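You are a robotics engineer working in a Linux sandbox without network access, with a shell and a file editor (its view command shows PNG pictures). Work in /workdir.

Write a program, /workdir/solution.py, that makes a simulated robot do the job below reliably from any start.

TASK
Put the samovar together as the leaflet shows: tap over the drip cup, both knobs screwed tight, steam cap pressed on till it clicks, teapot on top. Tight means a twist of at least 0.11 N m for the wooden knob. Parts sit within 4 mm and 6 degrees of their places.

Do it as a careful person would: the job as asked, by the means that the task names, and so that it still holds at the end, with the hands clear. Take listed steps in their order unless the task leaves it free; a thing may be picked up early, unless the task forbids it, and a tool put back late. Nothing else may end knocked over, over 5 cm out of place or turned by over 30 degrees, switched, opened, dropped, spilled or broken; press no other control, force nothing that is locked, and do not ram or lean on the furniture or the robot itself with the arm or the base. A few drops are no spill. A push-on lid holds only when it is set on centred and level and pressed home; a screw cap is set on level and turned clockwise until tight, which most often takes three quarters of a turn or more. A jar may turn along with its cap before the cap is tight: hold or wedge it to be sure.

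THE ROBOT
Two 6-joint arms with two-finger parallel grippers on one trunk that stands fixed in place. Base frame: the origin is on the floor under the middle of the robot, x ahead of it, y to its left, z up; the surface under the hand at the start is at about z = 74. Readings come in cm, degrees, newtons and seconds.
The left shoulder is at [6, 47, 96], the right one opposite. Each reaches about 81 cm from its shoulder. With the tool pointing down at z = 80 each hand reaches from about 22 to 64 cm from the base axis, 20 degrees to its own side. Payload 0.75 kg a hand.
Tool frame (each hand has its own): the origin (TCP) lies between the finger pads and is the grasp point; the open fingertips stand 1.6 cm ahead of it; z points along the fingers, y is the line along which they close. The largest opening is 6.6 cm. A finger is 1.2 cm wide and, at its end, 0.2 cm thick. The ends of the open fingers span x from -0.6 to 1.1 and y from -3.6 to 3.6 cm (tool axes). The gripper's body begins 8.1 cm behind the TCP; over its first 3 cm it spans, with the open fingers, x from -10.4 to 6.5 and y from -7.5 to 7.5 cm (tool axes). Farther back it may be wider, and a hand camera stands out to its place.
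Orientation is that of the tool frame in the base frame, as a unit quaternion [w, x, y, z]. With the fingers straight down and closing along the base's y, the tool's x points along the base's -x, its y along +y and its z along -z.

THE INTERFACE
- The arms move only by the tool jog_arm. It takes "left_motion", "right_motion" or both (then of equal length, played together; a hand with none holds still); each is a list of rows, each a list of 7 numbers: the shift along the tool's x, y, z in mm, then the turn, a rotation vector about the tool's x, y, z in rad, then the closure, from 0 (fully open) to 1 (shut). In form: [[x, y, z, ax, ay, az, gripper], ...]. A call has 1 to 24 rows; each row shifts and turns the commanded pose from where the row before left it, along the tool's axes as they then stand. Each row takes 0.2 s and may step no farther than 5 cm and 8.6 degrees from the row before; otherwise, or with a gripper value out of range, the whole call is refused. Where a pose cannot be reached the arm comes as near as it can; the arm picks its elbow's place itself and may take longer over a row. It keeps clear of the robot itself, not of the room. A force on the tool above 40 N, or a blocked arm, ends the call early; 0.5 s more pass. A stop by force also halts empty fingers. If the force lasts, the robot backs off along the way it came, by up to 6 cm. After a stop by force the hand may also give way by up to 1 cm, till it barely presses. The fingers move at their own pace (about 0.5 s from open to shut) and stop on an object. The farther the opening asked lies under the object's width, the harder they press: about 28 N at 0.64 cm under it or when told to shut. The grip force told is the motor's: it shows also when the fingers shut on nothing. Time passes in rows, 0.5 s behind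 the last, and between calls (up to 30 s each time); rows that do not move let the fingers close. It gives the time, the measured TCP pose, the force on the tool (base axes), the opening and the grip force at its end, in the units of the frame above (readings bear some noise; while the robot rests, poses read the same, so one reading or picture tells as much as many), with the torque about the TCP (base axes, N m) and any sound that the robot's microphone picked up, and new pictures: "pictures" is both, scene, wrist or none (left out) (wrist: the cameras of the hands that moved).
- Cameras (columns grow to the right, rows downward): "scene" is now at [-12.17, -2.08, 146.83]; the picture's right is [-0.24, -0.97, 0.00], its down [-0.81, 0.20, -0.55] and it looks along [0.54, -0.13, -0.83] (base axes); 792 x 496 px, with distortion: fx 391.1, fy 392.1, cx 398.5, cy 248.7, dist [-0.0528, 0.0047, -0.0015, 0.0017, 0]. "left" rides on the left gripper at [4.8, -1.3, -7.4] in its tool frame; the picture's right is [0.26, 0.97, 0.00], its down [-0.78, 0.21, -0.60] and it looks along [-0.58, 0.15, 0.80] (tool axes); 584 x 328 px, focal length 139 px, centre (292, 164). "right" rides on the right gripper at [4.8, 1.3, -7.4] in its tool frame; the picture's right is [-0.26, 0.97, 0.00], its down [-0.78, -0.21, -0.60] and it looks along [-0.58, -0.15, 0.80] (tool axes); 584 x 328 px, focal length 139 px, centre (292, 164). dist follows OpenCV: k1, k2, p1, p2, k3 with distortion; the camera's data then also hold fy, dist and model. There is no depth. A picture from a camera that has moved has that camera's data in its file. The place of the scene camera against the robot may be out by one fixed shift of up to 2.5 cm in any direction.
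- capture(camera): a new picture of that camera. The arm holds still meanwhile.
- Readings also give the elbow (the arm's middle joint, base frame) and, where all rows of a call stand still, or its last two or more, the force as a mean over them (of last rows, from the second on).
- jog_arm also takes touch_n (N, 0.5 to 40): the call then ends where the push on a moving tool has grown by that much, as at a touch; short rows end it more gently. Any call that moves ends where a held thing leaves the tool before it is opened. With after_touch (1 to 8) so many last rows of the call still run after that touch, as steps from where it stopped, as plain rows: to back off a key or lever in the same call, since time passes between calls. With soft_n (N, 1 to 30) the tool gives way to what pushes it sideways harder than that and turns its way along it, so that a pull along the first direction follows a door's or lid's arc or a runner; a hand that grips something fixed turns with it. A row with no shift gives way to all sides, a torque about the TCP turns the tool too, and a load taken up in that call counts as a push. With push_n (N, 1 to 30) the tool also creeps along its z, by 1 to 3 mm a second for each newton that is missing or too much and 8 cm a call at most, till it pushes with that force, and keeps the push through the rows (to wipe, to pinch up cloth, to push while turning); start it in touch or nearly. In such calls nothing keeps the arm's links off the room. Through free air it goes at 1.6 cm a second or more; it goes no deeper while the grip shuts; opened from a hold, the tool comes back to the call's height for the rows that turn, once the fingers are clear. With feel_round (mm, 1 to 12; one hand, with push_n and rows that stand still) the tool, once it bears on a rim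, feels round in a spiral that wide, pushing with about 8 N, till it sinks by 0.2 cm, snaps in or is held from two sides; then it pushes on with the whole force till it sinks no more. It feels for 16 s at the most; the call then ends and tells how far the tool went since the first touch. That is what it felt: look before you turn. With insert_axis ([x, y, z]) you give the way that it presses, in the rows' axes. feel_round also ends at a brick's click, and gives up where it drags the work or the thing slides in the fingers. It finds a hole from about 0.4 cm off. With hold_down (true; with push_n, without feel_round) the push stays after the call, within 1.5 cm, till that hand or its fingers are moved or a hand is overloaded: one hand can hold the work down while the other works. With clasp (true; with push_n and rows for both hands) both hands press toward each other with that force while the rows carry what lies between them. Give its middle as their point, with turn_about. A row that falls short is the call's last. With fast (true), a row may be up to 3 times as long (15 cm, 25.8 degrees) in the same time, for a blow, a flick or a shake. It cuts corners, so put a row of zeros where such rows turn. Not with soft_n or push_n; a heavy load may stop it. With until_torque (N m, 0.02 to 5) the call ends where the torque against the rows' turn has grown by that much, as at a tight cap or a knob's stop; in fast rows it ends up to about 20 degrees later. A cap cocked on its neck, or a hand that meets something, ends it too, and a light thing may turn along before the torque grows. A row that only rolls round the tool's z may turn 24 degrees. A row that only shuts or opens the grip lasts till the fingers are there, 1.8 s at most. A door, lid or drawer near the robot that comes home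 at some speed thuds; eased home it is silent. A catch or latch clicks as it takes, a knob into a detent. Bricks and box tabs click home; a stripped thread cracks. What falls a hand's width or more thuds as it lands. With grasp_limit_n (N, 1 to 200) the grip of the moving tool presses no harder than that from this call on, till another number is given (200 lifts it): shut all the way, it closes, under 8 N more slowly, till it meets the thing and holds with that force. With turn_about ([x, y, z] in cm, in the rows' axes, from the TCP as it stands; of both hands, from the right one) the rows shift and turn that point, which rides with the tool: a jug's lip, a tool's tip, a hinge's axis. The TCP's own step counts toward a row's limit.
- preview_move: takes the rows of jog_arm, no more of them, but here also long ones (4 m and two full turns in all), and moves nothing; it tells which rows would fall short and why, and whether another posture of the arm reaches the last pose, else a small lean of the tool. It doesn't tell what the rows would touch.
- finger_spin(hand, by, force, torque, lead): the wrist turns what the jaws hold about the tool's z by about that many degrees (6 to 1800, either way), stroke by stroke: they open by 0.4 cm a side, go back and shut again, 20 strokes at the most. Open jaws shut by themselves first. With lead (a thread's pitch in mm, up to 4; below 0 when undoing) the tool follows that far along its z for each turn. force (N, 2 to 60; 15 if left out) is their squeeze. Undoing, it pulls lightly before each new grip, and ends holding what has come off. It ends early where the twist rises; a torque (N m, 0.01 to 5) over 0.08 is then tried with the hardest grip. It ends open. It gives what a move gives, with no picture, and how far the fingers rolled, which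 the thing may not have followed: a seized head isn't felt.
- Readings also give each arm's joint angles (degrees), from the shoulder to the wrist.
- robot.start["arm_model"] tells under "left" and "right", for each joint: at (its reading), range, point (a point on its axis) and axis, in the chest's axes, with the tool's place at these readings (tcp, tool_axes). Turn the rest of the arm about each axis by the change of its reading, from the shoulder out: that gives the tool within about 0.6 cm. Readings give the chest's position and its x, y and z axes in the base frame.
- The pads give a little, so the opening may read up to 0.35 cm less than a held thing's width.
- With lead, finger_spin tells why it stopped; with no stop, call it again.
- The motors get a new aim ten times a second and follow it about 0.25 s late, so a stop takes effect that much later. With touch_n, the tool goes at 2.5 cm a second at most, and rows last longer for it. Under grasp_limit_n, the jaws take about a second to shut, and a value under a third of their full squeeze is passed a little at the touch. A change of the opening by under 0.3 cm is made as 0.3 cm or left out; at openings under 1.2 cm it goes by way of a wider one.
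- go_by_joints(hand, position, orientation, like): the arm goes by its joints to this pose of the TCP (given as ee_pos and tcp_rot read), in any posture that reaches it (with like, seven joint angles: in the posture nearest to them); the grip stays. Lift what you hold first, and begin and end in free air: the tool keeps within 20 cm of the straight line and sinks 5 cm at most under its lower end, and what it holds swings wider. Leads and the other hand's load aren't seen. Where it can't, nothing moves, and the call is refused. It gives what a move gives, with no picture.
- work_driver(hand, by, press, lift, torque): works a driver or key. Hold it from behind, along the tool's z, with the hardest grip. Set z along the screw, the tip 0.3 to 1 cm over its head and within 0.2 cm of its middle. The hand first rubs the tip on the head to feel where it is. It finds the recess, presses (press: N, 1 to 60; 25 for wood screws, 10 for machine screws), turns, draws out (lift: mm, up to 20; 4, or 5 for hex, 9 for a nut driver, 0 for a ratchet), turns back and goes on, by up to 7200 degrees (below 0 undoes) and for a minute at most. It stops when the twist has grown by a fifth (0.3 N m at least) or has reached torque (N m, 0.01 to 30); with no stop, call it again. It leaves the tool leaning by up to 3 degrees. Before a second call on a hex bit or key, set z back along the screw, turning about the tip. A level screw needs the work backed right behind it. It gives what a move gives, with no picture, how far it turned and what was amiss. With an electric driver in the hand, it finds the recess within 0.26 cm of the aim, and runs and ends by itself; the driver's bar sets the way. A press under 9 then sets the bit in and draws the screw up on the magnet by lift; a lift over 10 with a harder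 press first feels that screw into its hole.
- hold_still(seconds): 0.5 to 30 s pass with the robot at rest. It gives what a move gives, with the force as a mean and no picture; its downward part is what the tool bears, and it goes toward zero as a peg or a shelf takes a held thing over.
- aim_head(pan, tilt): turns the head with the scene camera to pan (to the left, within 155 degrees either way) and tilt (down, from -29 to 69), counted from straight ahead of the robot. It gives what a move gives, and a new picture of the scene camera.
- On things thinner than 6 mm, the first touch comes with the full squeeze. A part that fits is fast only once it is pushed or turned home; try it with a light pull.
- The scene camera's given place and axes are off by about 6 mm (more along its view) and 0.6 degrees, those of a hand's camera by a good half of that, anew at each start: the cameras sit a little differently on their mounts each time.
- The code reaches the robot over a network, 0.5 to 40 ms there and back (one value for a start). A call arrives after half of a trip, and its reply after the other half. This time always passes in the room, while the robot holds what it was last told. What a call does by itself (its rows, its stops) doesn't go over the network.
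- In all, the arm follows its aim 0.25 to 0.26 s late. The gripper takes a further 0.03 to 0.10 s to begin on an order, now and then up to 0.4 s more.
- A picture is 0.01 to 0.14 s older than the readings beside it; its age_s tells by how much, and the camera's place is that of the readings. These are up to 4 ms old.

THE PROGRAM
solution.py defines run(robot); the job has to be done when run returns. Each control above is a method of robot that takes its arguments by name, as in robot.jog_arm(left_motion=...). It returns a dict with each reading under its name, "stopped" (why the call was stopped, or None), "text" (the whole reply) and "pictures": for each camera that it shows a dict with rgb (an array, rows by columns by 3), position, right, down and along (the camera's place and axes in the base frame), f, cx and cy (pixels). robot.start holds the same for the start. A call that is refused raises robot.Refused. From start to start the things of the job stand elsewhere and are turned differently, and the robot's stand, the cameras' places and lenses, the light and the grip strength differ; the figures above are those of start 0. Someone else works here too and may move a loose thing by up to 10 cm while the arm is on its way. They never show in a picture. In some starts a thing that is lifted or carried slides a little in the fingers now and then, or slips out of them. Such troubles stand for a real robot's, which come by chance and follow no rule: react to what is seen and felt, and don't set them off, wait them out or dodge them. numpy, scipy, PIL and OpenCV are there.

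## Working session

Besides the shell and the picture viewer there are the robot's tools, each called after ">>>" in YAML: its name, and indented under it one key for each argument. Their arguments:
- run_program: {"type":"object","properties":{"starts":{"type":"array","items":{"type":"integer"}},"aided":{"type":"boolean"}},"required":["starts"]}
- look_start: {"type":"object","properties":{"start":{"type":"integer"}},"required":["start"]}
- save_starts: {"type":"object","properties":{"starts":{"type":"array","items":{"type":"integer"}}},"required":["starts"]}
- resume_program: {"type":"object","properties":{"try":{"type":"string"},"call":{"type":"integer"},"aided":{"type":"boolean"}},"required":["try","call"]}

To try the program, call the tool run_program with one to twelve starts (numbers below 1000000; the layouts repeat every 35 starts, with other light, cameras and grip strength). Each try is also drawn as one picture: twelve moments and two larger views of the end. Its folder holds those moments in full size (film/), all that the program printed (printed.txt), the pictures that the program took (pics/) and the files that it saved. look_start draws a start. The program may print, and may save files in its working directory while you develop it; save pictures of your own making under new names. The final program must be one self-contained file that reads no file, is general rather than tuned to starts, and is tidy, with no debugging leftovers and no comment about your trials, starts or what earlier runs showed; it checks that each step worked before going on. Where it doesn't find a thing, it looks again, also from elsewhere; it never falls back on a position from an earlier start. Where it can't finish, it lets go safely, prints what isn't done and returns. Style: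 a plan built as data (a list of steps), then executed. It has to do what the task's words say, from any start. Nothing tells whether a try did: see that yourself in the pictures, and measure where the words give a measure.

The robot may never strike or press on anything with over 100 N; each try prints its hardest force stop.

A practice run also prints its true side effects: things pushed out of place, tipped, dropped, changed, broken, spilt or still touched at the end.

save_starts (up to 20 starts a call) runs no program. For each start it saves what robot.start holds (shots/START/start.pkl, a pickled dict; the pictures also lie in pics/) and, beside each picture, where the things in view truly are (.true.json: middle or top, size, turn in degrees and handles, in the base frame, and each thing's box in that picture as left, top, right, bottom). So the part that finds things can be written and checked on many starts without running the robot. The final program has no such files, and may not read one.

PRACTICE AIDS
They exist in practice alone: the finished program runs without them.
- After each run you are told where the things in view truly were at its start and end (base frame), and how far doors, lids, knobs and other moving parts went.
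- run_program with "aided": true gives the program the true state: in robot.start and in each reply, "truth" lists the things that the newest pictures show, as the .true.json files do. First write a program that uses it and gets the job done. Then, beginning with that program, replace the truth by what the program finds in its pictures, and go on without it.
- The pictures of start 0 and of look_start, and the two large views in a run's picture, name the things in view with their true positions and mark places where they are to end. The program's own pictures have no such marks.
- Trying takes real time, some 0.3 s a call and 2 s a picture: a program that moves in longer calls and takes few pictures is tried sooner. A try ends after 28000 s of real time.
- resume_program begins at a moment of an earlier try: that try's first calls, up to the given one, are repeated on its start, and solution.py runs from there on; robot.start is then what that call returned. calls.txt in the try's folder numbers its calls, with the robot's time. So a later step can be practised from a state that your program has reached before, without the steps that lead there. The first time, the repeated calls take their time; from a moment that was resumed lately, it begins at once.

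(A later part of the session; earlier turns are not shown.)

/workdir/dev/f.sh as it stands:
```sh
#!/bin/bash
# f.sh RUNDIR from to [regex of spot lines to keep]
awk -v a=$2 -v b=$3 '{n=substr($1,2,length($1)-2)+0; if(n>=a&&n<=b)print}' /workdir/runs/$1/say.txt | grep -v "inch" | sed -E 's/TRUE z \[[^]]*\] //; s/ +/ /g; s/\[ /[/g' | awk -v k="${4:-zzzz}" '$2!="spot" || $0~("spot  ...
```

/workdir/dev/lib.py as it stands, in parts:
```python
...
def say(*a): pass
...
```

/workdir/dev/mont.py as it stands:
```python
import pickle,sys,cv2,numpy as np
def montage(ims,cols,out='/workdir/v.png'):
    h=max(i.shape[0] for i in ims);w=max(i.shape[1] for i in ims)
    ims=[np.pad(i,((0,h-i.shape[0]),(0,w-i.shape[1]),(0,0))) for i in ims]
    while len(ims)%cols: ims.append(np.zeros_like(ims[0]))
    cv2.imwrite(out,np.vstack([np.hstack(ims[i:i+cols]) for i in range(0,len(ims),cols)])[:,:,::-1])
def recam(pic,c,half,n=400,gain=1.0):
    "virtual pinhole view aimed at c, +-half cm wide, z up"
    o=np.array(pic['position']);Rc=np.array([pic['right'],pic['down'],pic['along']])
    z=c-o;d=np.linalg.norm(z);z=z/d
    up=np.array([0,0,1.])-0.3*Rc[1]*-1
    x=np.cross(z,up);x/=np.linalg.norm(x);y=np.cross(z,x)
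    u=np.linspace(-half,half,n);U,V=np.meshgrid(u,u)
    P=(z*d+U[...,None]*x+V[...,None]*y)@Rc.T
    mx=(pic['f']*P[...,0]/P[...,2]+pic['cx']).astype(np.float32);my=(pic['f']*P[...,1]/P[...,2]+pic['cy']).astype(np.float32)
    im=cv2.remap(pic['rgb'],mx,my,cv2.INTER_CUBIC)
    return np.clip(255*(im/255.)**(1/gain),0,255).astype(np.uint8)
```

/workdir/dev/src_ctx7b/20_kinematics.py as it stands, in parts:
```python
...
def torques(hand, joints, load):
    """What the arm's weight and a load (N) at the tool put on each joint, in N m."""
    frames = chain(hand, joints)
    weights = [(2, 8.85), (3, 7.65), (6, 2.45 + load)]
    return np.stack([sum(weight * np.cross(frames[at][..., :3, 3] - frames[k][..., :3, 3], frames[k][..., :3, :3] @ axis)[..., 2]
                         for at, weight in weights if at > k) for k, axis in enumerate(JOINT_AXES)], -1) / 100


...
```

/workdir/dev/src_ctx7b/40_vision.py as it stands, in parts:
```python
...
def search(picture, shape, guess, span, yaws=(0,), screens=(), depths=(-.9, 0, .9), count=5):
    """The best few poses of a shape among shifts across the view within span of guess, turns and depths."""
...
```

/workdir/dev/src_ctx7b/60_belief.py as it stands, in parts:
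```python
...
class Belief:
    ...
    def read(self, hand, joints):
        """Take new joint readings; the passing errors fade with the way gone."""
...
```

>>> run_program:
  starts: [101,102,103,104,105,106,108,109,110,111,113,117]
  aided: true

```text
start 101: the program ran to its end; ended at 1784 s after 1246 calls; force stops 1, the hardest at 40 N; side effects: none; picture: runs/027_start101/film.png
truly, at the start (base frame, cm): samovar foot middle [71.2, 16.1, 77.1], turned 85.0 degrees; ash pan middle [50.0, 13.5, 75.0], turned 149.0 degrees; iron grate middle [32.2, -5.9, 75.4], turned 81.0 degrees; samovar urn middle [49.9, 41.6, 82.9], turned -176.0 degrees; ring lid middle [51.0, -4.7, 75.7], turned -90.0 degrees; samovar crown middle [55.9, -20.9, 76.2], turned -71.0 degrees; small teapot middle [31.8, -17.2, 77.9], turned -172.0 degrees; small teapot lid middle [31.6, 2.8, 75.6], turned 82.0 degrees; tap key middle [43.5, 57.9, 77.1], turned 8.0 degrees; wooden knob middle [25.8, 22.4, 75.2], turned -176.0 degrees; wooden knob middle [31.3, 12.8, 75.2], turned 161.0 degrees; steam cap middle [45.1, 22.9, 75.0], turned 94.0 degrees; key block middle [30.0, 51.0, 75.1], turned -90.0 degrees; leaflet middle [74.8, -15.0, 87.3], turned -90.0 degrees
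truly, at the end (base frame, cm): samovar foot middle [34.5, 5.8, 77.1], turned 71.0 degrees; samovar urn middle [32.4, 6.4, 88.3], turned 70.0 degrees; ring lid middle [28.7, 7.7, 93.5], turned 71.0 degrees; samovar crown middle [55.9, -20.9, 76.2], turned -71.0 degrees; small teapot middle [31.8, -17.2, 77.9], turned -172.0 degrees; small teapot lid middle [39.1, 53.4, 75.6], turned -42.0 degrees; tap key middle [40.3, 3.6, 86.7], turned 71.0 degrees; wooden knob middle [26.7, 1.9, 94.6], turned 99.0 degrees; wooden knob middle [30.7, 13.6, 94.6], turned 29.0 degrees; steam cap middle [44.3, 25.9, 75.0], turned 11.0 degrees; key block middle [30.0, 51.0, 75.1], turned -90.0 degrees
steam cap: the steam cap does not click
steam cap: the left arm was stopped: stopped in row 8 (left hand): the held thing left the tool; the commanded pose is now the measured one
steam cap: the steam cap does not click
steam cap: the steam cap does not click
steam cap: the left arm was stopped: stopped in row 2 (left hand): the force on the tool passed its limit at 40 N (the readings are from after the stop); the commanded pose is now the measured one
steam cap: a move was refused: row 1 steps farther than a row can; nothing moved
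Not done: steam cap, crown, teapot, teapot lid

start 102: the program ran to its end; ended at 989 s after 702 calls; force stops 0; side effects: none; picture: runs/027_start102/film.png
truly, at the start (base frame, cm): samovar foot middle [44.8, -3.7, 77.1], turned 12.0 degrees; ash pan middle [28.5, -18.2, 75.0], turned -145.0 degrees; iron grate middle [36.4, -29.5, 75.4], turned -125.0 degrees; samovar urn middle [54.9, 29.0, 82.9], turned -162.0 degrees; ring lid middle [57.1, -32.0, 75.7], turned -21.0 degrees; samovar crown middle [60.4, -51.8, 76.2], turned -70.0 degrees; small teapot middle [43.7, -54.4, 77.9], turned -106.0 degrees; small teapot lid middle [32.2, -45.1, 75.6], turned -101.0 degrees; tap key middle [31.8, 9.7, 77.1], turned -109.0 degrees; wooden knob middle [56.6, -2.6, 75.2], turned 65.0 degrees; wooden knob middle [66.6, -15.4, 75.2], turned -85.0 degrees; steam cap middle [59.2, -14.0, 75.0], turned -40.0 degrees; key block middle [35.0, 26.0, 75.1], turned -90.0 degrees
truly, at the end (base frame, cm): samovar foot middle [37.0, -1.7, 77.1], turned 22.0 degrees; ash pan middle [34.8, 3.7, 77.2], turned 115.0 degrees; iron grate middle [34.7, 3.7, 79.8], turned 33.0 degrees; samovar urn middle [50.1, -4.2, 82.6], turned 89.0 degrees; ring lid middle [47.5, -4.5, 88.4], turned 27.0 degrees; samovar crown middle [60.4, -51.8, 76.2], turned -70.0 degrees; small teapot middle [43.7, -54.4, 77.9], turned -106.0 degrees; small teapot lid middle [32.2, -45.1, 75.6], turned -101.0 degrees; wooden knob middle [53.3, -1.9, 89.0], turned 160.0 degrees; wooden knob middle [43.0, -36.3, 75.8], turned 75.0 degrees; steam cap middle [59.2, -14.0, 75.0], turned -40.0 degrees; key block middle [35.0, 26.0, 75.1], turned -90.0 degrees
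first knob: the first knob does not get tight
first knob: no way leads the first knob to its seat
first knob: no way leads the first knob to its seat
first knob: no way leads the first knob to its seat
first knob: no way leads the first knob to its seat
first knob: no way leads the first knob to its seat
Not done: first knob, second knob, steam cap, crown, teapot, teapot lid

start 103: the program did not end by itself; ended at 34 s after 13 calls; force stops 0; side effects: none; picture: runs/027_start103/film.png
truly, at the start (base frame, cm): samovar foot middle [55.7, 5.0, 77.1], turned 99.0 degrees; ash pan middle [36.7, 8.4, 75.0], turned -58.0 degrees; iron grate middle [43.3, -19.4, 75.4], turned 173.0 degrees; samovar urn middle [67.0, 41.7, 82.9], turned -143.0 degrees; ring lid middle [62.5, -14.7, 75.7], turned -94.0 degrees; samovar crown middle [58.6, -31.0, 76.2], turned -179.0 degrees; small teapot middle [43.5, -37.2, 77.9], turned 177.0 degrees; small teapot lid middle [62.0, -43.5, 75.6], turned -156.0 degrees; tap key middle [45.7, 44.2, 77.1], turned 147.0 degrees; wooden knob middle [36.9, 25.9, 75.2], turned -79.0 degrees; wooden knob middle [54.6, 18.4, 75.2], turned -151.0 degrees; steam cap middle [46.3, 19.7, 75.0], turned -44.0 degrees; key block middle [40.0, 41.0, 75.1], turned -90.0 degrees
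truly, at the end (base frame, cm): samovar foot middle [55.7, 5.0, 77.1], turned 99.0 degrees; ash pan middle [36.7, 8.4, 75.0], turned -58.0 degrees; iron grate middle [43.3, -19.4, 75.4], turned 173.0 degrees; samovar urn middle [67.0, 41.7, 82.9], turned -143.0 degrees; ring lid middle [62.5, -14.7, 75.7], turned -94.0 degrees; samovar crown middle [58.6, -31.0, 76.2], turned -179.0 degrees; small teapot middle [43.5, -37.2, 77.9], turned 177.0 degrees; small teapot lid middle [62.0, -43.5, 75.6], turned -156.0 degrees; tap key middle [45.7, 44.2, 77.1], turned 147.0 degrees; wooden knob middle [36.9, 25.9, 75.2], turned -79.0 degrees; wooden knob middle [54.6, 18.4, 75.2], turned -151.0 degrees; steam cap middle [46.3, 19.7, 75.0], turned -44.0 degrees; key block middle [40.0, 41.0, 75.1], turned -90.0 degrees

start 104: the program ran to its end; ended at 1690 s after 935 calls; force stops 0; side effects: none; picture: runs/027_start104/film.png
truly, at the start (base frame, cm): samovar foot middle [41.2, 10.5, 77.1], turned -95.0 degrees; ash pan middle [27.1, -8.8, 75.0], turned -89.0 degrees; iron grate middle [34.5, -18.8, 75.4], turned -115.0 degrees; samovar urn middle [61.4, 41.1, 82.9], turned -97.0 degrees; ring lid middle [54.8, -9.7, 75.7], turned -109.0 degrees; samovar crown middle [54.9, -27.5, 76.2], turned 120.0 degrees; small teapot middle [39.7, -40.6, 77.9], turned -70.0 degrees; small teapot lid middle [24.3, -23.3, 75.6], turned -92.0 degrees; tap key middle [30.2, 48.7, 77.1], turned -125.0 degrees; wooden knob middle [25.2, 0.0, 75.2], turned -92.0 degrees; wooden knob middle [63.8, 8.2, 75.2], turned -57.0 degrees; steam cap middle [34.6, 20.3, 75.0], turned 1.0 degrees; key block middle [30.0, 41.0, 75.1], turned -90.0 degrees
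truly, at the end (base frame, cm): samovar foot middle [31.4, 2.1, 77.1], turned -85.0 degrees; samovar urn middle [33.6, 2.3, 88.3], turned -86.0 degrees; ring lid middle [37.2, 2.6, 93.5], turned -86.0 degrees; samovar crown middle [54.9, -27.5, 76.2], turned 120.0 degrees; small teapot middle [39.7, -40.6, 77.9], turned -70.0 degrees; small teapot lid middle [24.3, -23.3, 75.6], turned -92.0 degrees; tap key middle [25.2, 1.7, 86.7], turned 90.0 degrees; wooden knob middle [37.6, -3.6, 94.6], turned 115.0 degrees; wooden knob middle [36.8, 8.8, 94.6], turned -119.0 degrees; steam cap middle [31.4, 2.2, 93.9], turned 80.0 degrees; key block middle [30.0, 41.0, 75.1], turned -90.0 degrees
steam cap: the fingers missed the urn
steam cap: not found: urn
steam cap: not found: urn
steam cap: not found: urn
steam cap: not found: urn
steam cap: not found: urn
Not done: urn, crown, teapot, teapot lid

start 105: the program ran to its end; ended at 66 s after 38 calls; force stops 0; side effects: sam urn is still touched; picture: runs/027_start105/film.png
truly, at the start (base frame, cm): samovar foot middle [43.6, -3.5, 77.1], turned -94.0 degrees; ash pan middle [33.3, -17.0, 75.0], turned 45.0 degrees; iron grate middle [34.0, -26.5, 75.4], turned -90.0 degrees; samovar urn middle [64.2, 21.4, 82.9], turned 72.0 degrees; ring lid middle [49.3, -22.4, 75.7], turned -106.0 degrees; samovar crown middle [54.1, -45.6, 76.2], turned -54.0 degrees; small teapot middle [36.0, -52.8, 77.9], turned -168.0 degrees; small teapot lid middle [24.9, -34.7, 75.6], turned 122.0 degrees; tap key middle [39.6, 27.8, 77.1], turned 54.0 degrees; wooden knob middle [33.3, 9.0, 75.2], turned 133.0 degrees; wooden knob middle [26.3, -10.9, 75.2], turned 72.0 degrees; steam cap middle [62.4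, -2.8, 75.0], turned 96.0 degrees; key block middle [30.0, 31.0, 75.1], turned -90.0 degrees; leaflet middle [75.5, -29.0, 87.3], turned -91.0 degrees
truly, at the end (base frame, cm): samovar foot middle [43.6, -3.5, 77.1], turned -94.0 degrees; ash pan middle [33.3, -17.0, 75.0], turned 45.0 degrees; iron grate middle [34.0, -26.5, 75.4], turned -90.0 degrees; samovar urn middle [63.8, 21.7, 83.6], turned 72.0 degrees; ring lid middle [49.3, -22.4, 75.7], turned -106.0 degrees; samovar crown middle [54.1, -45.6, 76.2], turned -54.0 degrees; small teapot middle [36.0, -52.8, 77.9], turned -168.0 degrees; small teapot lid middle [24.9, -34.7, 75.6], turned 122.0 degrees; tap key middle [39.6, 27.8, 77.1], turned 54.0 degrees; wooden knob middle [33.3, 9.0, 75.2], turned 133.0 degrees; wooden knob middle [26.3, -10.9, 75.2], turned 72.0 degrees; steam cap middle [62.4, -2.8, 75.0], turned 96.0 degrees; key block middle [30.0, 31.0, 75.1], turned -90.0 degrees
foot: the left arm was stopped: stopped in row 4 (left hand): the arm was blocked; the commanded pose is now the measured one
foot: a move was refused: row 1 steps farther than a row can; nothing moved
foot: a move was refused: row 1 steps farther than a row can; nothing moved
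foot: a move was refused: row 1 steps farther than a row can; nothing moved
foot: a move was refused: row 1 steps farther than a row can; nothing moved
foot: a move was refused: row 1 steps farther than a row can; nothing moved
withdrawing: a move was refused: row 1 steps farther than a row can; nothing moved
withdrawing: a move was refused: row 1 steps farther than a row can; nothing moved
withdrawing: a move was refused: row 1 steps farther than a row can; nothing moved
withdrawing: a move was refused: row 1 steps farther than a row can; nothing moved
withdrawing: a move was refused: row 1 steps farther than a row can; nothing moved
withdrawing: a move was refused: row 1 steps farther than a row can; nothing moved
Not done: foot, ash pan, grate, urn, tap key, ring lid, first knob, second knob, steam cap, crown, teapot, teapot lid

start 106: the program did not end by itself; ended at 37 s after 13 calls; force stops 0; side effects: none; picture: runs/027_start106/film.png
truly, at the start (base frame, cm): samovar foot middle [56.6, 9.0, 77.1], turned -105.0 degrees; ash pan middle [46.3, -10.1, 75.0], turned -101.0 degrees; iron grate middle [37.5, -10.1, 75.4], turned 163.0 degrees; samovar urn middle [55.9, 36.1, 82.9], turned 89.0 degrees; ring lid middle [60.8, -11.8, 75.7], turned -173.0 degrees; samovar crown middle [65.1, -36.5, 76.2], turned -162.0 degrees; small teapot middle [43.6, -43.7, 77.9], turned -88.0 degrees; small teapot lid middle [46.1, -27.1, 75.6], turned -70.0 degrees; tap key middle [39.6, 45.5, 77.1], turned -66.0 degrees; wooden knob middle [35.0, 14.5, 75.2], turned -108.0 degrees; wooden knob middle [35.7, 51.8, 75.2], turned -8.0 degrees; steam cap middle [56.1, -23.7, 75.0], turned -2.0 degrees; key block middle [40.0, 41.0, 75.1],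 turned -90.0 degrees
truly, at the end (base frame, cm): samovar foot middle [56.6, 9.0, 77.1], turned -105.0 degrees; ash pan middle [46.3, -10.1, 75.0], turned -101.0 degrees; iron grate middle [37.5, -10.1, 75.4], turned 163.0 degrees; samovar urn middle [55.9, 36.1, 82.9], turned 89.0 degrees; ring lid middle [60.8, -11.8, 75.7], turned -173.0 degrees; samovar crown middle [65.1, -36.5, 76.2], turned -162.0 degrees; small teapot middle [43.6, -43.7, 77.9], turned -88.0 degrees; small teapot lid middle [46.1, -27.1, 75.6], turned -70.0 degrees; tap key middle [39.6, 45.5, 77.1], turned -66.0 degrees; wooden knob middle [35.0, 14.5, 75.2], turned -108.0 degrees; wooden knob middle [35.7, 51.8, 75.2], turned -8.0 degrees; steam cap middle [56.1, -23.7, 75.0], turned -2.0 degrees; key block middle [40.0, 41.0, 75.1], turned -90.0 degrees

start 108: the program ran to its end; ended at 546 s after 327 calls; force stops 0; side effects: sam urn is still touched; picture: runs/027_start108/film.png
truly, at the start (base frame, cm): samovar foot middle [46.6, -2.3, 77.1], turned -112.0 degrees; ash pan middle [39.5, -17.6, 75.0], turned -112.0 degrees; iron grate middle [36.6, -27.4, 75.4], turned 103.0 degrees; samovar urn middle [60.1, 28.1, 82.9], turned -149.0 degrees; ring lid middle [54.3, -26.5, 75.7], turned 95.0 degrees; samovar crown middle [53.2, -44.4, 76.2], turned -100.0 degrees; small teapot middle [38.5, -47.0, 77.9], turned -74.0 degrees; small teapot lid middle [27.2, -16.3, 75.6], turned 125.0 degrees; tap key middle [36.4, 11.7, 77.1], turned -43.0 degrees; wooden knob middle [33.6, 21.5, 75.2], turned 122.0 degrees; wooden knob middle [28.7, 18.6, 75.2], turned 63.0 degrees; steam cap middle [29.6, -4.7, 75.0], turned -16.0 degrees; key block middle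 [30.0, 31.0, 75.1], turned -90.0 degrees
truly, at the end (base frame, cm): samovar foot middle [31.4, 3.1, 77.1], turned -113.0 degrees; ash pan middle [36.9, 0.6, 77.2], turned 40.0 degrees; iron grate middle [36.8, 0.8, 79.8], turned 5.0 degrees; samovar urn middle [63.8, 32.6, 83.1], turned -148.0 degrees; ring lid middle [54.3, -26.5, 75.7], turned 95.0 degrees; samovar crown middle [53.2, -44.4, 76.2], turned -100.0 degrees; small teapot middle [38.5, -47.0, 77.9], turned -74.0 degrees; small teapot lid middle [27.2, -16.3, 75.6], turned 125.0 degrees; tap key middle [43.1, 30.5, 77.1], turned -104.0 degrees; wooden knob middle [38.0, 42.4, 75.8], turned 18.0 degrees; wooden knob middle [31.5, -55.4, 75.8], turned -75.0 degrees; steam cap middle [29.2, 19.5, 75.0], turned -126.0 degrees; key block middle [30.0, 31.0, 75.1], turned -90.0 degrees
urn: the urn has moved
urn: the left arm was stopped: stopped in row 5 (left hand): the arm was blocked; the commanded pose is now the measured one
urn: a move was refused: row 1 steps farther than a row can; nothing moved
urn: a move was refused: row 1 steps farther than a row can; nothing moved
urn: a move was refused: row 1 steps farther than a row can; nothing moved
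urn: a move was refused: row 1 steps farther than a row can; nothing moved
withdrawing: a move was refused: row 1 steps farther than a row can; nothing moved
withdrawing: a move was refused: row 1 steps farther than a row can; nothing moved
withdrawing: a move was refused: row 1 steps farther than a row can; nothing moved
withdrawing: a move was refused: row 1 steps farther than a row can; nothing moved
withdrawing: a move was refused: row 1 steps farther than a row can; nothing moved
withdrawing: a move was refused: row 1 steps farther than a row can; nothing moved
Not done: urn, tap key, ring lid, first knob, second knob, steam cap, crown, teapot, teapot lid

start 109: the program ran to its end; ended at 1423 s after 932 calls; force stops 0; side effects: none; picture: runs/027_start109/film.png
truly, at the start (base frame, cm): samovar foot middle [58.5, 12.5, 77.1], turned -77.0 degrees; ash pan middle [36.0, 0.6, 75.0], turned 161.0 degrees; iron grate middle [28.3, -15.7, 75.4], turned -56.0 degrees; samovar urn middle [53.6, 38.7, 82.9], turned -173.0 degrees; ring lid middle [51.8, -7.0, 75.7], turned 99.0 degrees; samovar crown middle [51.5, -24.5, 76.2], turned 113.0 degrees; small teapot middle [35.4, -31.7, 77.9], turned 117.0 degrees; small teapot lid middle [47.8, -44.4, 75.6], turned 104.0 degrees; tap key middle [32.9, 48.4, 77.1], turned 40.0 degrees; wooden knob middle [30.9, 22.3, 75.2], turned -166.0 degrees; wooden knob middle [27.7, 14.8, 75.2], turned -142.0 degrees; steam cap middle [40.8, 18.9, 75.0], turned 122.0 degrees; key block middle [30.0, 41.0, 75.1], turned -90.0 degrees
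truly, at the end (base frame, cm): samovar foot middle [25.7, 1.8, 77.1], turned -48.0 degrees; samovar urn middle [27.3, 3.3, 88.3], turned -49.0 degrees; ring lid middle [30.0, 5.6, 93.5], turned -49.0 degrees; samovar crown middle [30.1, 5.7, 97.4], turned 61.0 degrees; small teapot middle [30.1, 5.7, 102.3], turned -49.0 degrees; small teapot lid middle [30.0, 5.9, 107.2], turned 67.0 degrees; tap key middle [20.9, -2.2, 86.7], turned -48.0 degrees; wooden knob middle [34.0, 0.9, 94.6], turned 160.0 degrees; wooden knob middle [25.9, 10.3, 94.6], turned -152.0 degrees; steam cap middle [25.6, 1.9, 93.9], turned 129.0 degrees; key block middle [30.0, 41.0, 75.1], turned -90.0 degrees
foot: the ash pan does not show where it was
tap key: the left arm was stopped: stopped in row 5 (left hand): the held thing left the tool; the commanded pose is now the measured one
The samovar is put together.

start 110: the program ran to its end; ended at 1493 s after 974 calls; force stops 0; side effects: none; picture: runs/027_start110/film.png
truly, at the start (base frame, cm): samovar foot middle [46.5, 1.3, 77.1], turned -85.0 degrees; ash pan middle [26.0, -23.1, 75.0], turned 78.0 degrees; iron grate middle [37.3, -23.8, 75.4], turned -71.0 degrees; samovar urn middle [69.0, 26.7, 82.9], turned 148.0 degrees; ring lid middle [55.6, -19.4, 75.7], turned -99.0 degrees; samovar crown middle [52.2, -39.5, 76.2], turned -47.0 degrees; small teapot middle [36.1, -41.7, 77.9], turned -131.0 degrees; small teapot lid middle [28.4, -3.5, 75.6], turned -112.0 degrees; tap key middle [39.4, 15.4, 77.1], turned -49.0 degrees; wooden knob middle [31.7, 13.0, 75.2], turned -119.0 degrees; wooden knob middle [25.8, -12.1, 75.2], turned -147.0 degrees; steam cap middle [25.5, 24.1, 75.0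], turned 178.0 degrees; key block middle [30.0, 36.0, 75.1], turned -90.0 degrees
truly, at the end (base frame, cm): samovar foot middle [31.8, -1.5, 77.1], turned -73.0 degrees; ash pan middle [37.5, 0.2, 77.2], turned -26.0 degrees; iron grate middle [37.4, 0.0, 79.8], turned -160.0 degrees; samovar urn middle [33.9, -0.9, 88.3], turned -75.0 degrees; ring lid middle [37.5, 0.1, 93.5], turned -75.0 degrees; samovar crown middle [37.5, 0.2, 97.4], turned -76.0 degrees; small teapot middle [37.2, 0.0, 102.3], turned -77.0 degrees; small teapot lid middle [37.1, 0.0, 107.2], turned 67.0 degrees; tap key middle [25.7, -3.1, 86.7], turned -76.0 degrees; wooden knob middle [36.0, 6.1, 94.6], turned -106.0 degrees; wooden knob middle [39.1, -5.9, 94.6], turned 148.0 degrees; steam cap middle [31.9, -1.4, 93.9], turned -31.0 degrees; key block middle [30.0, 36.0, 75.1], turned -90.0 degrees
foot: the foot has moved
first knob: the first knob has moved
steam cap: the steam cap does not click
The samovar is put together.

start 111: the program ran to its end; ended at 659 s after 387 calls; force stops 0; side effects: none; picture: runs/027_start111/film.png
truly, at the start (base frame, cm): samovar foot middle [49.4, 4.0, 77.1], turned -103.0 degrees; ash pan middle [38.9, -8.9, 75.0], turned 88.0 degrees; iron grate middle [40.8, -18.3, 75.4], turned -151.0 degrees; samovar urn middle [58.8, 33.2, 82.9], turned 123.0 degrees; ring lid middle [60.4, -18.4, 75.7], turned -103.0 degrees; samovar crown middle [62.2, -36.6, 76.2], turned -98.0 degrees; small teapot middle [47.0, -47.4, 77.9], turned -55.0 degrees; small teapot lid middle [37.8, -29.5, 75.6], turned 24.0 degrees; tap key middle [31.2, 5.4, 77.1], turned 154.0 degrees; wooden knob middle [32.9, 0.4, 75.2], turned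 20.0 degrees; wooden knob middle [35.1, 25.1, 75.2], turned -35.0 degrees; steam cap middle [32.2, -14.3, 75.0], turned -27.0 degrees; key block middle [35.0, 36.0, 75.1], turned -90.0 degrees
truly, at the end (base frame, cm): samovar foot middle [30.8, 5.1, 77.1], turned -104.0 degrees; samovar urn middle [32.9, 4.7, 88.3], turned -104.0 degrees; ring lid middle [60.4, -18.4, 75.7], turned -103.0 degrees; samovar crown middle [62.2, -36.6, 76.2], turned -98.0 degrees; small teapot middle [47.0, -47.4, 77.9], turned -55.0 degrees; small teapot lid middle [37.8, -29.5, 75.6], turned 24.0 degrees; tap key middle [46.3, 33.0, 74.8], turned -29.0 degrees; wooden knob middle [35.6, -54.5, 75.8], turned -42.0 degrees; wooden knob middle [36.3, 54.5, 75.8], turned 67.0 degrees; steam cap middle [32.2, -14.3, 75.0], turned -27.0 degrees; key block middle [35.0, 36.0, 75.1], turned -90.0 degrees
urn: the left arm was stopped: stopped in row 5 (left hand): the held thing left the tool; the commanded pose is now the measured one
tap key: the left arm was stopped: stopped in row 19 (left hand): the held thing left the tool; the commanded pose is now the measured one
tap key: the tap key has moved
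tap key: the tap key has moved
tap key: the tap key has moved
tap key: the tap key has moved
tap key: the tap key has moved
Not done: tap key, ring lid, first knob, second knob, steam cap, crown, teapot, teapot lid

start 113: the program ran to its end; ended at 1780 s after 1209 calls; force stops 0; side effects: none; picture: runs/027_start113/film.png
truly, at the start (base frame, cm): samovar foot middle [64.0, 14.4, 77.1], turned 123.0 degrees; ash pan middle [38.7, -34.0, 75.0], turned 58.0 degrees; iron grate middle [43.0, 3.8, 75.4], turned 151.0 degrees; samovar urn middle [69.0, 45.3, 82.9], turned -163.0 degrees; ring lid middle [67.5, -12.2, 75.7], turned 94.0 degrees; samovar crown middle [61.7, -38.5, 76.2], turned 4.0 degrees; small teapot middle [48.7, -38.9, 77.9], turned -90.0 degrees; small teapot lid middle [43.9, -11.9, 75.6], turned 16.0 degrees; tap key middle [49.6, 50.0, 77.1], turned -4.0 degrees; wooden knob middle [32.9, -12.7, 75.2], turned -60.0 degrees; wooden knob middle [42.4, 28.3, 75.2], turned 92.0 degrees; steam cap middle [40.2, -4.5, 75.0], turned 54.0 degrees; key block middle [40.0, 41.0, 75.1], turned -90.0 degrees
truly, at the end (base frame, cm): samovar foot middle [44.2, 10.2, 77.1], turned 93.0 degrees; samovar urn middle [41.9, 10.1, 88.3], turned 94.0 degrees; ring lid middle [38.1, 9.8, 93.5], turned 94.0 degrees; samovar crown middle [61.7, -38.5, 76.2], turned 4.0 degrees; small teapot middle [48.7, -38.9, 77.9], turned -90.0 degrees; small teapot lid middle [43.9, -11.9, 75.6], turned 16.0 degrees; tap key middle [50.3, 10.7, 86.7], turned 96.0 degrees; wooden knob middle [38.5, 3.7, 94.6], turned -130.0 degrees; wooden knob middle [37.6, 16.0, 94.6], turned -72.0 degrees; steam cap middle [48.7, 30.0, 75.0], turned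 -2.0 degrees; key block middle [40.0, 41.0, 75.1], turned -90.0 degrees
steam cap: the steam cap does not click
steam cap: the steam cap does not click
steam cap: the steam cap does not click
steam cap: the steam cap does not click
steam cap: the steam cap does not click
steam cap: the steam cap does not click
Not done: steam cap, crown, teapot, teapot lid

start 117: the program ran to its end; ended at 1503 s after 1031 calls; force stops 0; side effects: none; picture: runs/027_start117/film.png
truly, at the start (base frame, cm): samovar foot middle [45.8, 1.9, 77.1], turned -92.0 degrees; ash pan middle [34.9, -13.5, 75.0], turned 84.0 degrees; iron grate middle [34.4, -28.1, 75.4], turned -99.0 degrees; samovar urn middle [62.9, 28.2, 82.9], turned 143.0 degrees; ring lid middle [50.4, -16.1, 75.7], turned -99.0 degrees; samovar crown middle [53.1, -37.7, 76.2], turned -84.0 degrees; small teapot middle [31.9, -45.6, 77.9], turned -49.0 degrees; small teapot lid middle [25.6, -30.7, 75.6], turned -103.0 degrees; tap key middle [23.8, 40.9, 77.1], turned -166.0 degrees; wooden knob middle [27.4, 11.5, 75.2], turned -160.0 degrees; wooden knob middle [41.5, 35.3, 75.2], turned 56.0 degrees; steam cap middle [32.6, 12.2, 75.0], turned -70.0 degrees; key block middle [30.0, 36.0, 75.1], turned -90.0 degrees
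truly, at the end (base frame, cm): samovar foot middle [31.5, 5.1, 77.1], turned -121.0 degrees; samovar urn middle [33.2, 4.0, 88.3], turned -122.0 degrees; ring lid middle [36.5, 1.9, 93.5], turned -122.0 degrees; samovar crown middle [36.3, 2.1, 97.4], turned 45.0 degrees; small teapot middle [36.4, 2.0, 102.3], turned -122.0 degrees; small teapot lid middle [36.5, 2.1, 107.2], turned 120.0 degrees; tap key middle [26.1, 8.5, 86.7], turned -121.0 degrees; wooden knob middle [33.2, -3.3, 94.6], turned -102.0 degrees; wooden knob middle [39.8, 7.2, 94.6], turned 144.0 degrees; steam cap middle [31.6, 5.0, 93.9], turned 123.0 degrees; key block middle [30.0, 36.0, 75.1], turned -90.0 degrees
teapot: the teapot does not sit well
The samovar is put together.
```

```bash
cd /workdir/dev
tail -3 ../runs/027_start103/printed.txt ../runs/027_start103/say.txt | cut -c1-200; dmesg 2>/dev/null | tail -3; cat /sys/fs/cgroup/memory.events 2>/dev/null; ./f.sh 027_start105 13 40 "urn" 200 | grep -v twin | head -20; ./f.sh 027_start108 305 330 "urn" 200 | head -20
```

```text
[13] LEG urn left cost 9.0 False [61. 23. 74.] -> [56. 43. 74.] yaw 18 lean 0 tilt 40
[17] spot urn ok d27 sh0.81 n199/198 sur0.6 [-0.02 -0.46 0.25] [-0.4 -0.2 -0.1] true-fit [-0.63 0.51 -0.25] yaw -0 tilt 0
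[19] spot urn ok d24 sh0.64 n214/214 sur0.4 [-0.08 -0.01 0.04] [0. 0. 0.3] true-fit [-0.69 0.11 -0.04] yaw -1 tilt 0
[21] pick urn left miss [-0.01 0.02 -0.04 -0. 0. 0. ] [-26.58 30.81 84.99 15.49 26.78 -17.41] c [64.2, 21.4, 82.9] tilt 0 yaw 72.0 belief-err [0.78 -0.12 -0. ]
[23] width 4.97
[27] STOPPED jog_arm stopped in row 4 (left hand): the arm was blocked; the commanded pose is now the measured one
[27] TROUBLE the left arm was stopped: stopped in row 4 (left hand): the arm was blocked; the commanded pose is now the measured one
[27] TROUBLE a move was refused: row 1 steps farther than a row can; nothing moved
[27] TROUBLE a move was refused: row 1 steps farther than a row can; nothing moved
[27] TROUBLE a move was refused: row 1 steps farther than a row can; nothing moved
[27] TROUBLE a move was refused: row 1 steps farther than a row can; nothing moved
[27] TROUBLE a move was refused: row 1 steps farther than a row can; nothing moved
[307] spot urn ok d25 sh0.50 n174/174 sur0.4 [-0.02 0.06 0.1 ] [0.1 -0.3 -0. ] true-fit [0.08 0.16 -0.14] yaw 1 tilt 0
[309] spot urn ok d23 sh0.56 n183/184 sur0.2 [0.02 -0. -0.02] [0. -0.3 0. ] true-fit [0.07 0.23 -0.02] yaw 1 tilt 0
[311] pick urn left miss [0.1 0.07 -0.04 -0. 0. 0. ] [-10.91 32.17 90.18 -74.51 15.39 85.2 ] c [64.3, 32.6, 82.9] tilt 0 yaw -149.0 belief-err [-0.09 -0.23 0.04]
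[313] width 4.98
[317] STOPPED jog_arm stopped in row 5 (left hand): the arm was blocked; the commanded pose is now the measured one
[317] TROUBLE the left arm was stopped: stopped in row 5 (left hand): the arm was blocked; the commanded pose is now the measured one
[317] TROUBLE a move was refused: row 1 steps farther than a row can; nothing moved
[317] TROUBLE a move was refused: row 1 steps farther than a row can; nothing moved
[317] TROUBLE a move was refused: row 1 steps farther than a row can; nothing moved
[317] TROUBLE a move was refused: row 1 steps farther than a row can; nothing movedtail: option used in invalid context -- 3
```

```bash
cd /workdir/dev; cat > h3.py <<'E'
# urn lifts: model torque at j2 and outcome
exec(open('lib.py').read())
import re
for d in sorted(glob.glob('/workdir/runs/02[347]_*')):
    txt=open(d+'/say.txt').read().split('\n');mode=None
    for i,l in enumerate(txt):
        if re.search(r'LEG urn',l): mode='lift'
        if re.search(r'SLIDE urn',l): mode='slide'
        m=re.match(r'\[(\d+)\]\s+pick urn (left|right) miss \[[^]]*\] \[([^]]*)\]',l)
        if m and mode=='lift':
            j=np.array(m[3].split(),float);nxt=' '.join(txt[i+1:i+4])
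            print(d[-12:],m[1],j.round(),torques(m[2],j,6.8)[1:3].round(2),'BLOCKED' if 'blocked' in nxt else 'slip' if 'left the tool' in nxt else '')
E
python3 h3.py
```

```text
/023_start70 21 [-30.  32.  83.  35.  33. 131.] [11.03  5.61] 
/024_start70 23 [-25.  31.  86.   7.  25.  -7.] [10.95  5.7 ] 
/024_start70 271 [-16.  24.  92.  36.  57. -82.] [9.43 4.91] slip
/024_start70 290 [-16.  24.  91.  36.  58. -84.] [9.48 4.9 ] 
/024_start72 264 [-38.  23.  94.  34.  49. -72.] [9.51 5.08] 
/024_start74 328 [ -14.   31.   75.   -1.   74. -125.] [10.16  4.87] 
/024_start75 354 [-17.  27.  85. -12.  53.  36.] [10.08  5.25] 
/024_start75 387 [ 13.  28.  89. -44.  67. 104.] [9.56 4.58] 
027_start101 334 [-13.  25.  85.   4.  73.  59.] [9.29 4.68] 
027_start102 302 [-30.  35.  69.  19.  68. -64.] [10.89  5.17] 
027_start104 253 [ -2.  29.  87. -27.  27.  38.] [10.78  5.67] 
027_start104 734 [60. 23. 87. -9. 31.  9.] [10.38  5.98] 
027_start105 21 [-27.  31.  85.  15.  27. -17.] [10.97  5.7 ] BLOCKED
027_start108 311 [-11.  32.  90. -75.  15.  85.] [11.13  5.72] BLOCKED
027_start109 305 [ -13.   31.   75.   -1.   74. -125.] [10.16  4.88] 
027_start110 303 [-20.  27.  83.  -5.  51.  15.] [10.23  5.32] 
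027_start110 333 [  9.  26.  88. -32.  65.  94.] [9.53 4.73] 
027_start111 287 [-14.  38.  63. -10.  81. -75.] [10.92  4.92] slip
027_start111 310 [-14.  38.  62.  -9.  81. -76.] [10.92  4.92] 
027_start113 339 [-12.  28.  89.  22.  23. -29.] [10.67  5.69] 
027_start117 23 [-21.  31.  80.  -3.  39.   3.] [10.95  5.67] 
027_start117 304 [  4.  27.  84. -23.  67.  90.] [9.73 4.86] 
```

```bash
cd /workdir; ls; ls dev dev/src; wc -l dev/src/*; ls -d */ tries* 2>/dev/null
```

```text
dev
k0.py
pics
runs
shots
solution.py
start0
tab.py
v.png
dev:
a1.py
a2.py
a3.py
a4.py
a5.py
a6.py
a7.py
aided.py
base0.py
brief.sh
build.sh
c1.py
c2.py
c3.py
c4.py
c5.py
cal.py
calls.py
ck.sh
dbg.py
devhooks.py
e1.py
e10.py
e11.py
e2.py
e3.py
e4.py
e5.py
e6.py
e7.py
e8.py
e9.py
ed.py
err.pkl
f.sh
f1.py
f2.py
f3.py
f4.py
f5.py
g1.py
g2.py
g3.py
g4.py
h1.py
h2.py
h3.py
k1.py
k2.py
k3.py
kn.py
last.py
lib.py
m1.py
m2.py
m3.py
m4.py
m5.py
m6.py
main.py
mont.py
paper.py
pnp.py
pp.sh
s1.py
show.sh
src
src_ctx4
src_ctx6a
src_ctx7a
src_ctx7b
t1.py
t2.py
t3.py
t4.py
t5.py
tabc.py
tb.py
tea.pkl
views.py
wrist.pkl

dev/src:
00_head.py
10_geometry.py
20_kinematics.py
30_marks.py
40_vision.py
50_parts.py
55_hand.py
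60_belief.py
65_room.py
70_arm.py
75_grips.py
77_finder.py
78_plan.py
80_rig.py
82_survey.py
85_planner.py
90_hands.py
95_job.py
    10 dev/src/00_head.py
    70 dev/src/10_geometry.py
    69 dev/src/20_kinematics.py
    73 dev/src/30_marks.py
   159 dev/src/40_vision.py
   117 dev/src/50_parts.py
    38 dev/src/55_hand.py
   128 dev/src/60_belief.py
    69 dev/src/65_room.py
   158 dev/src/70_arm.py
    48 dev/src/75_grips.py
   151 dev/src/77_finder.py
    22 dev/src/78_plan.py
   161 dev/src/80_rig.py
    89 dev/src/82_survey.py
   304 dev/src/85_planner.py
   277 dev/src/90_hands.py
   155 dev/src/95_job.py
  2098 total
dev/
pics/
runs/
shots/
start0/
```

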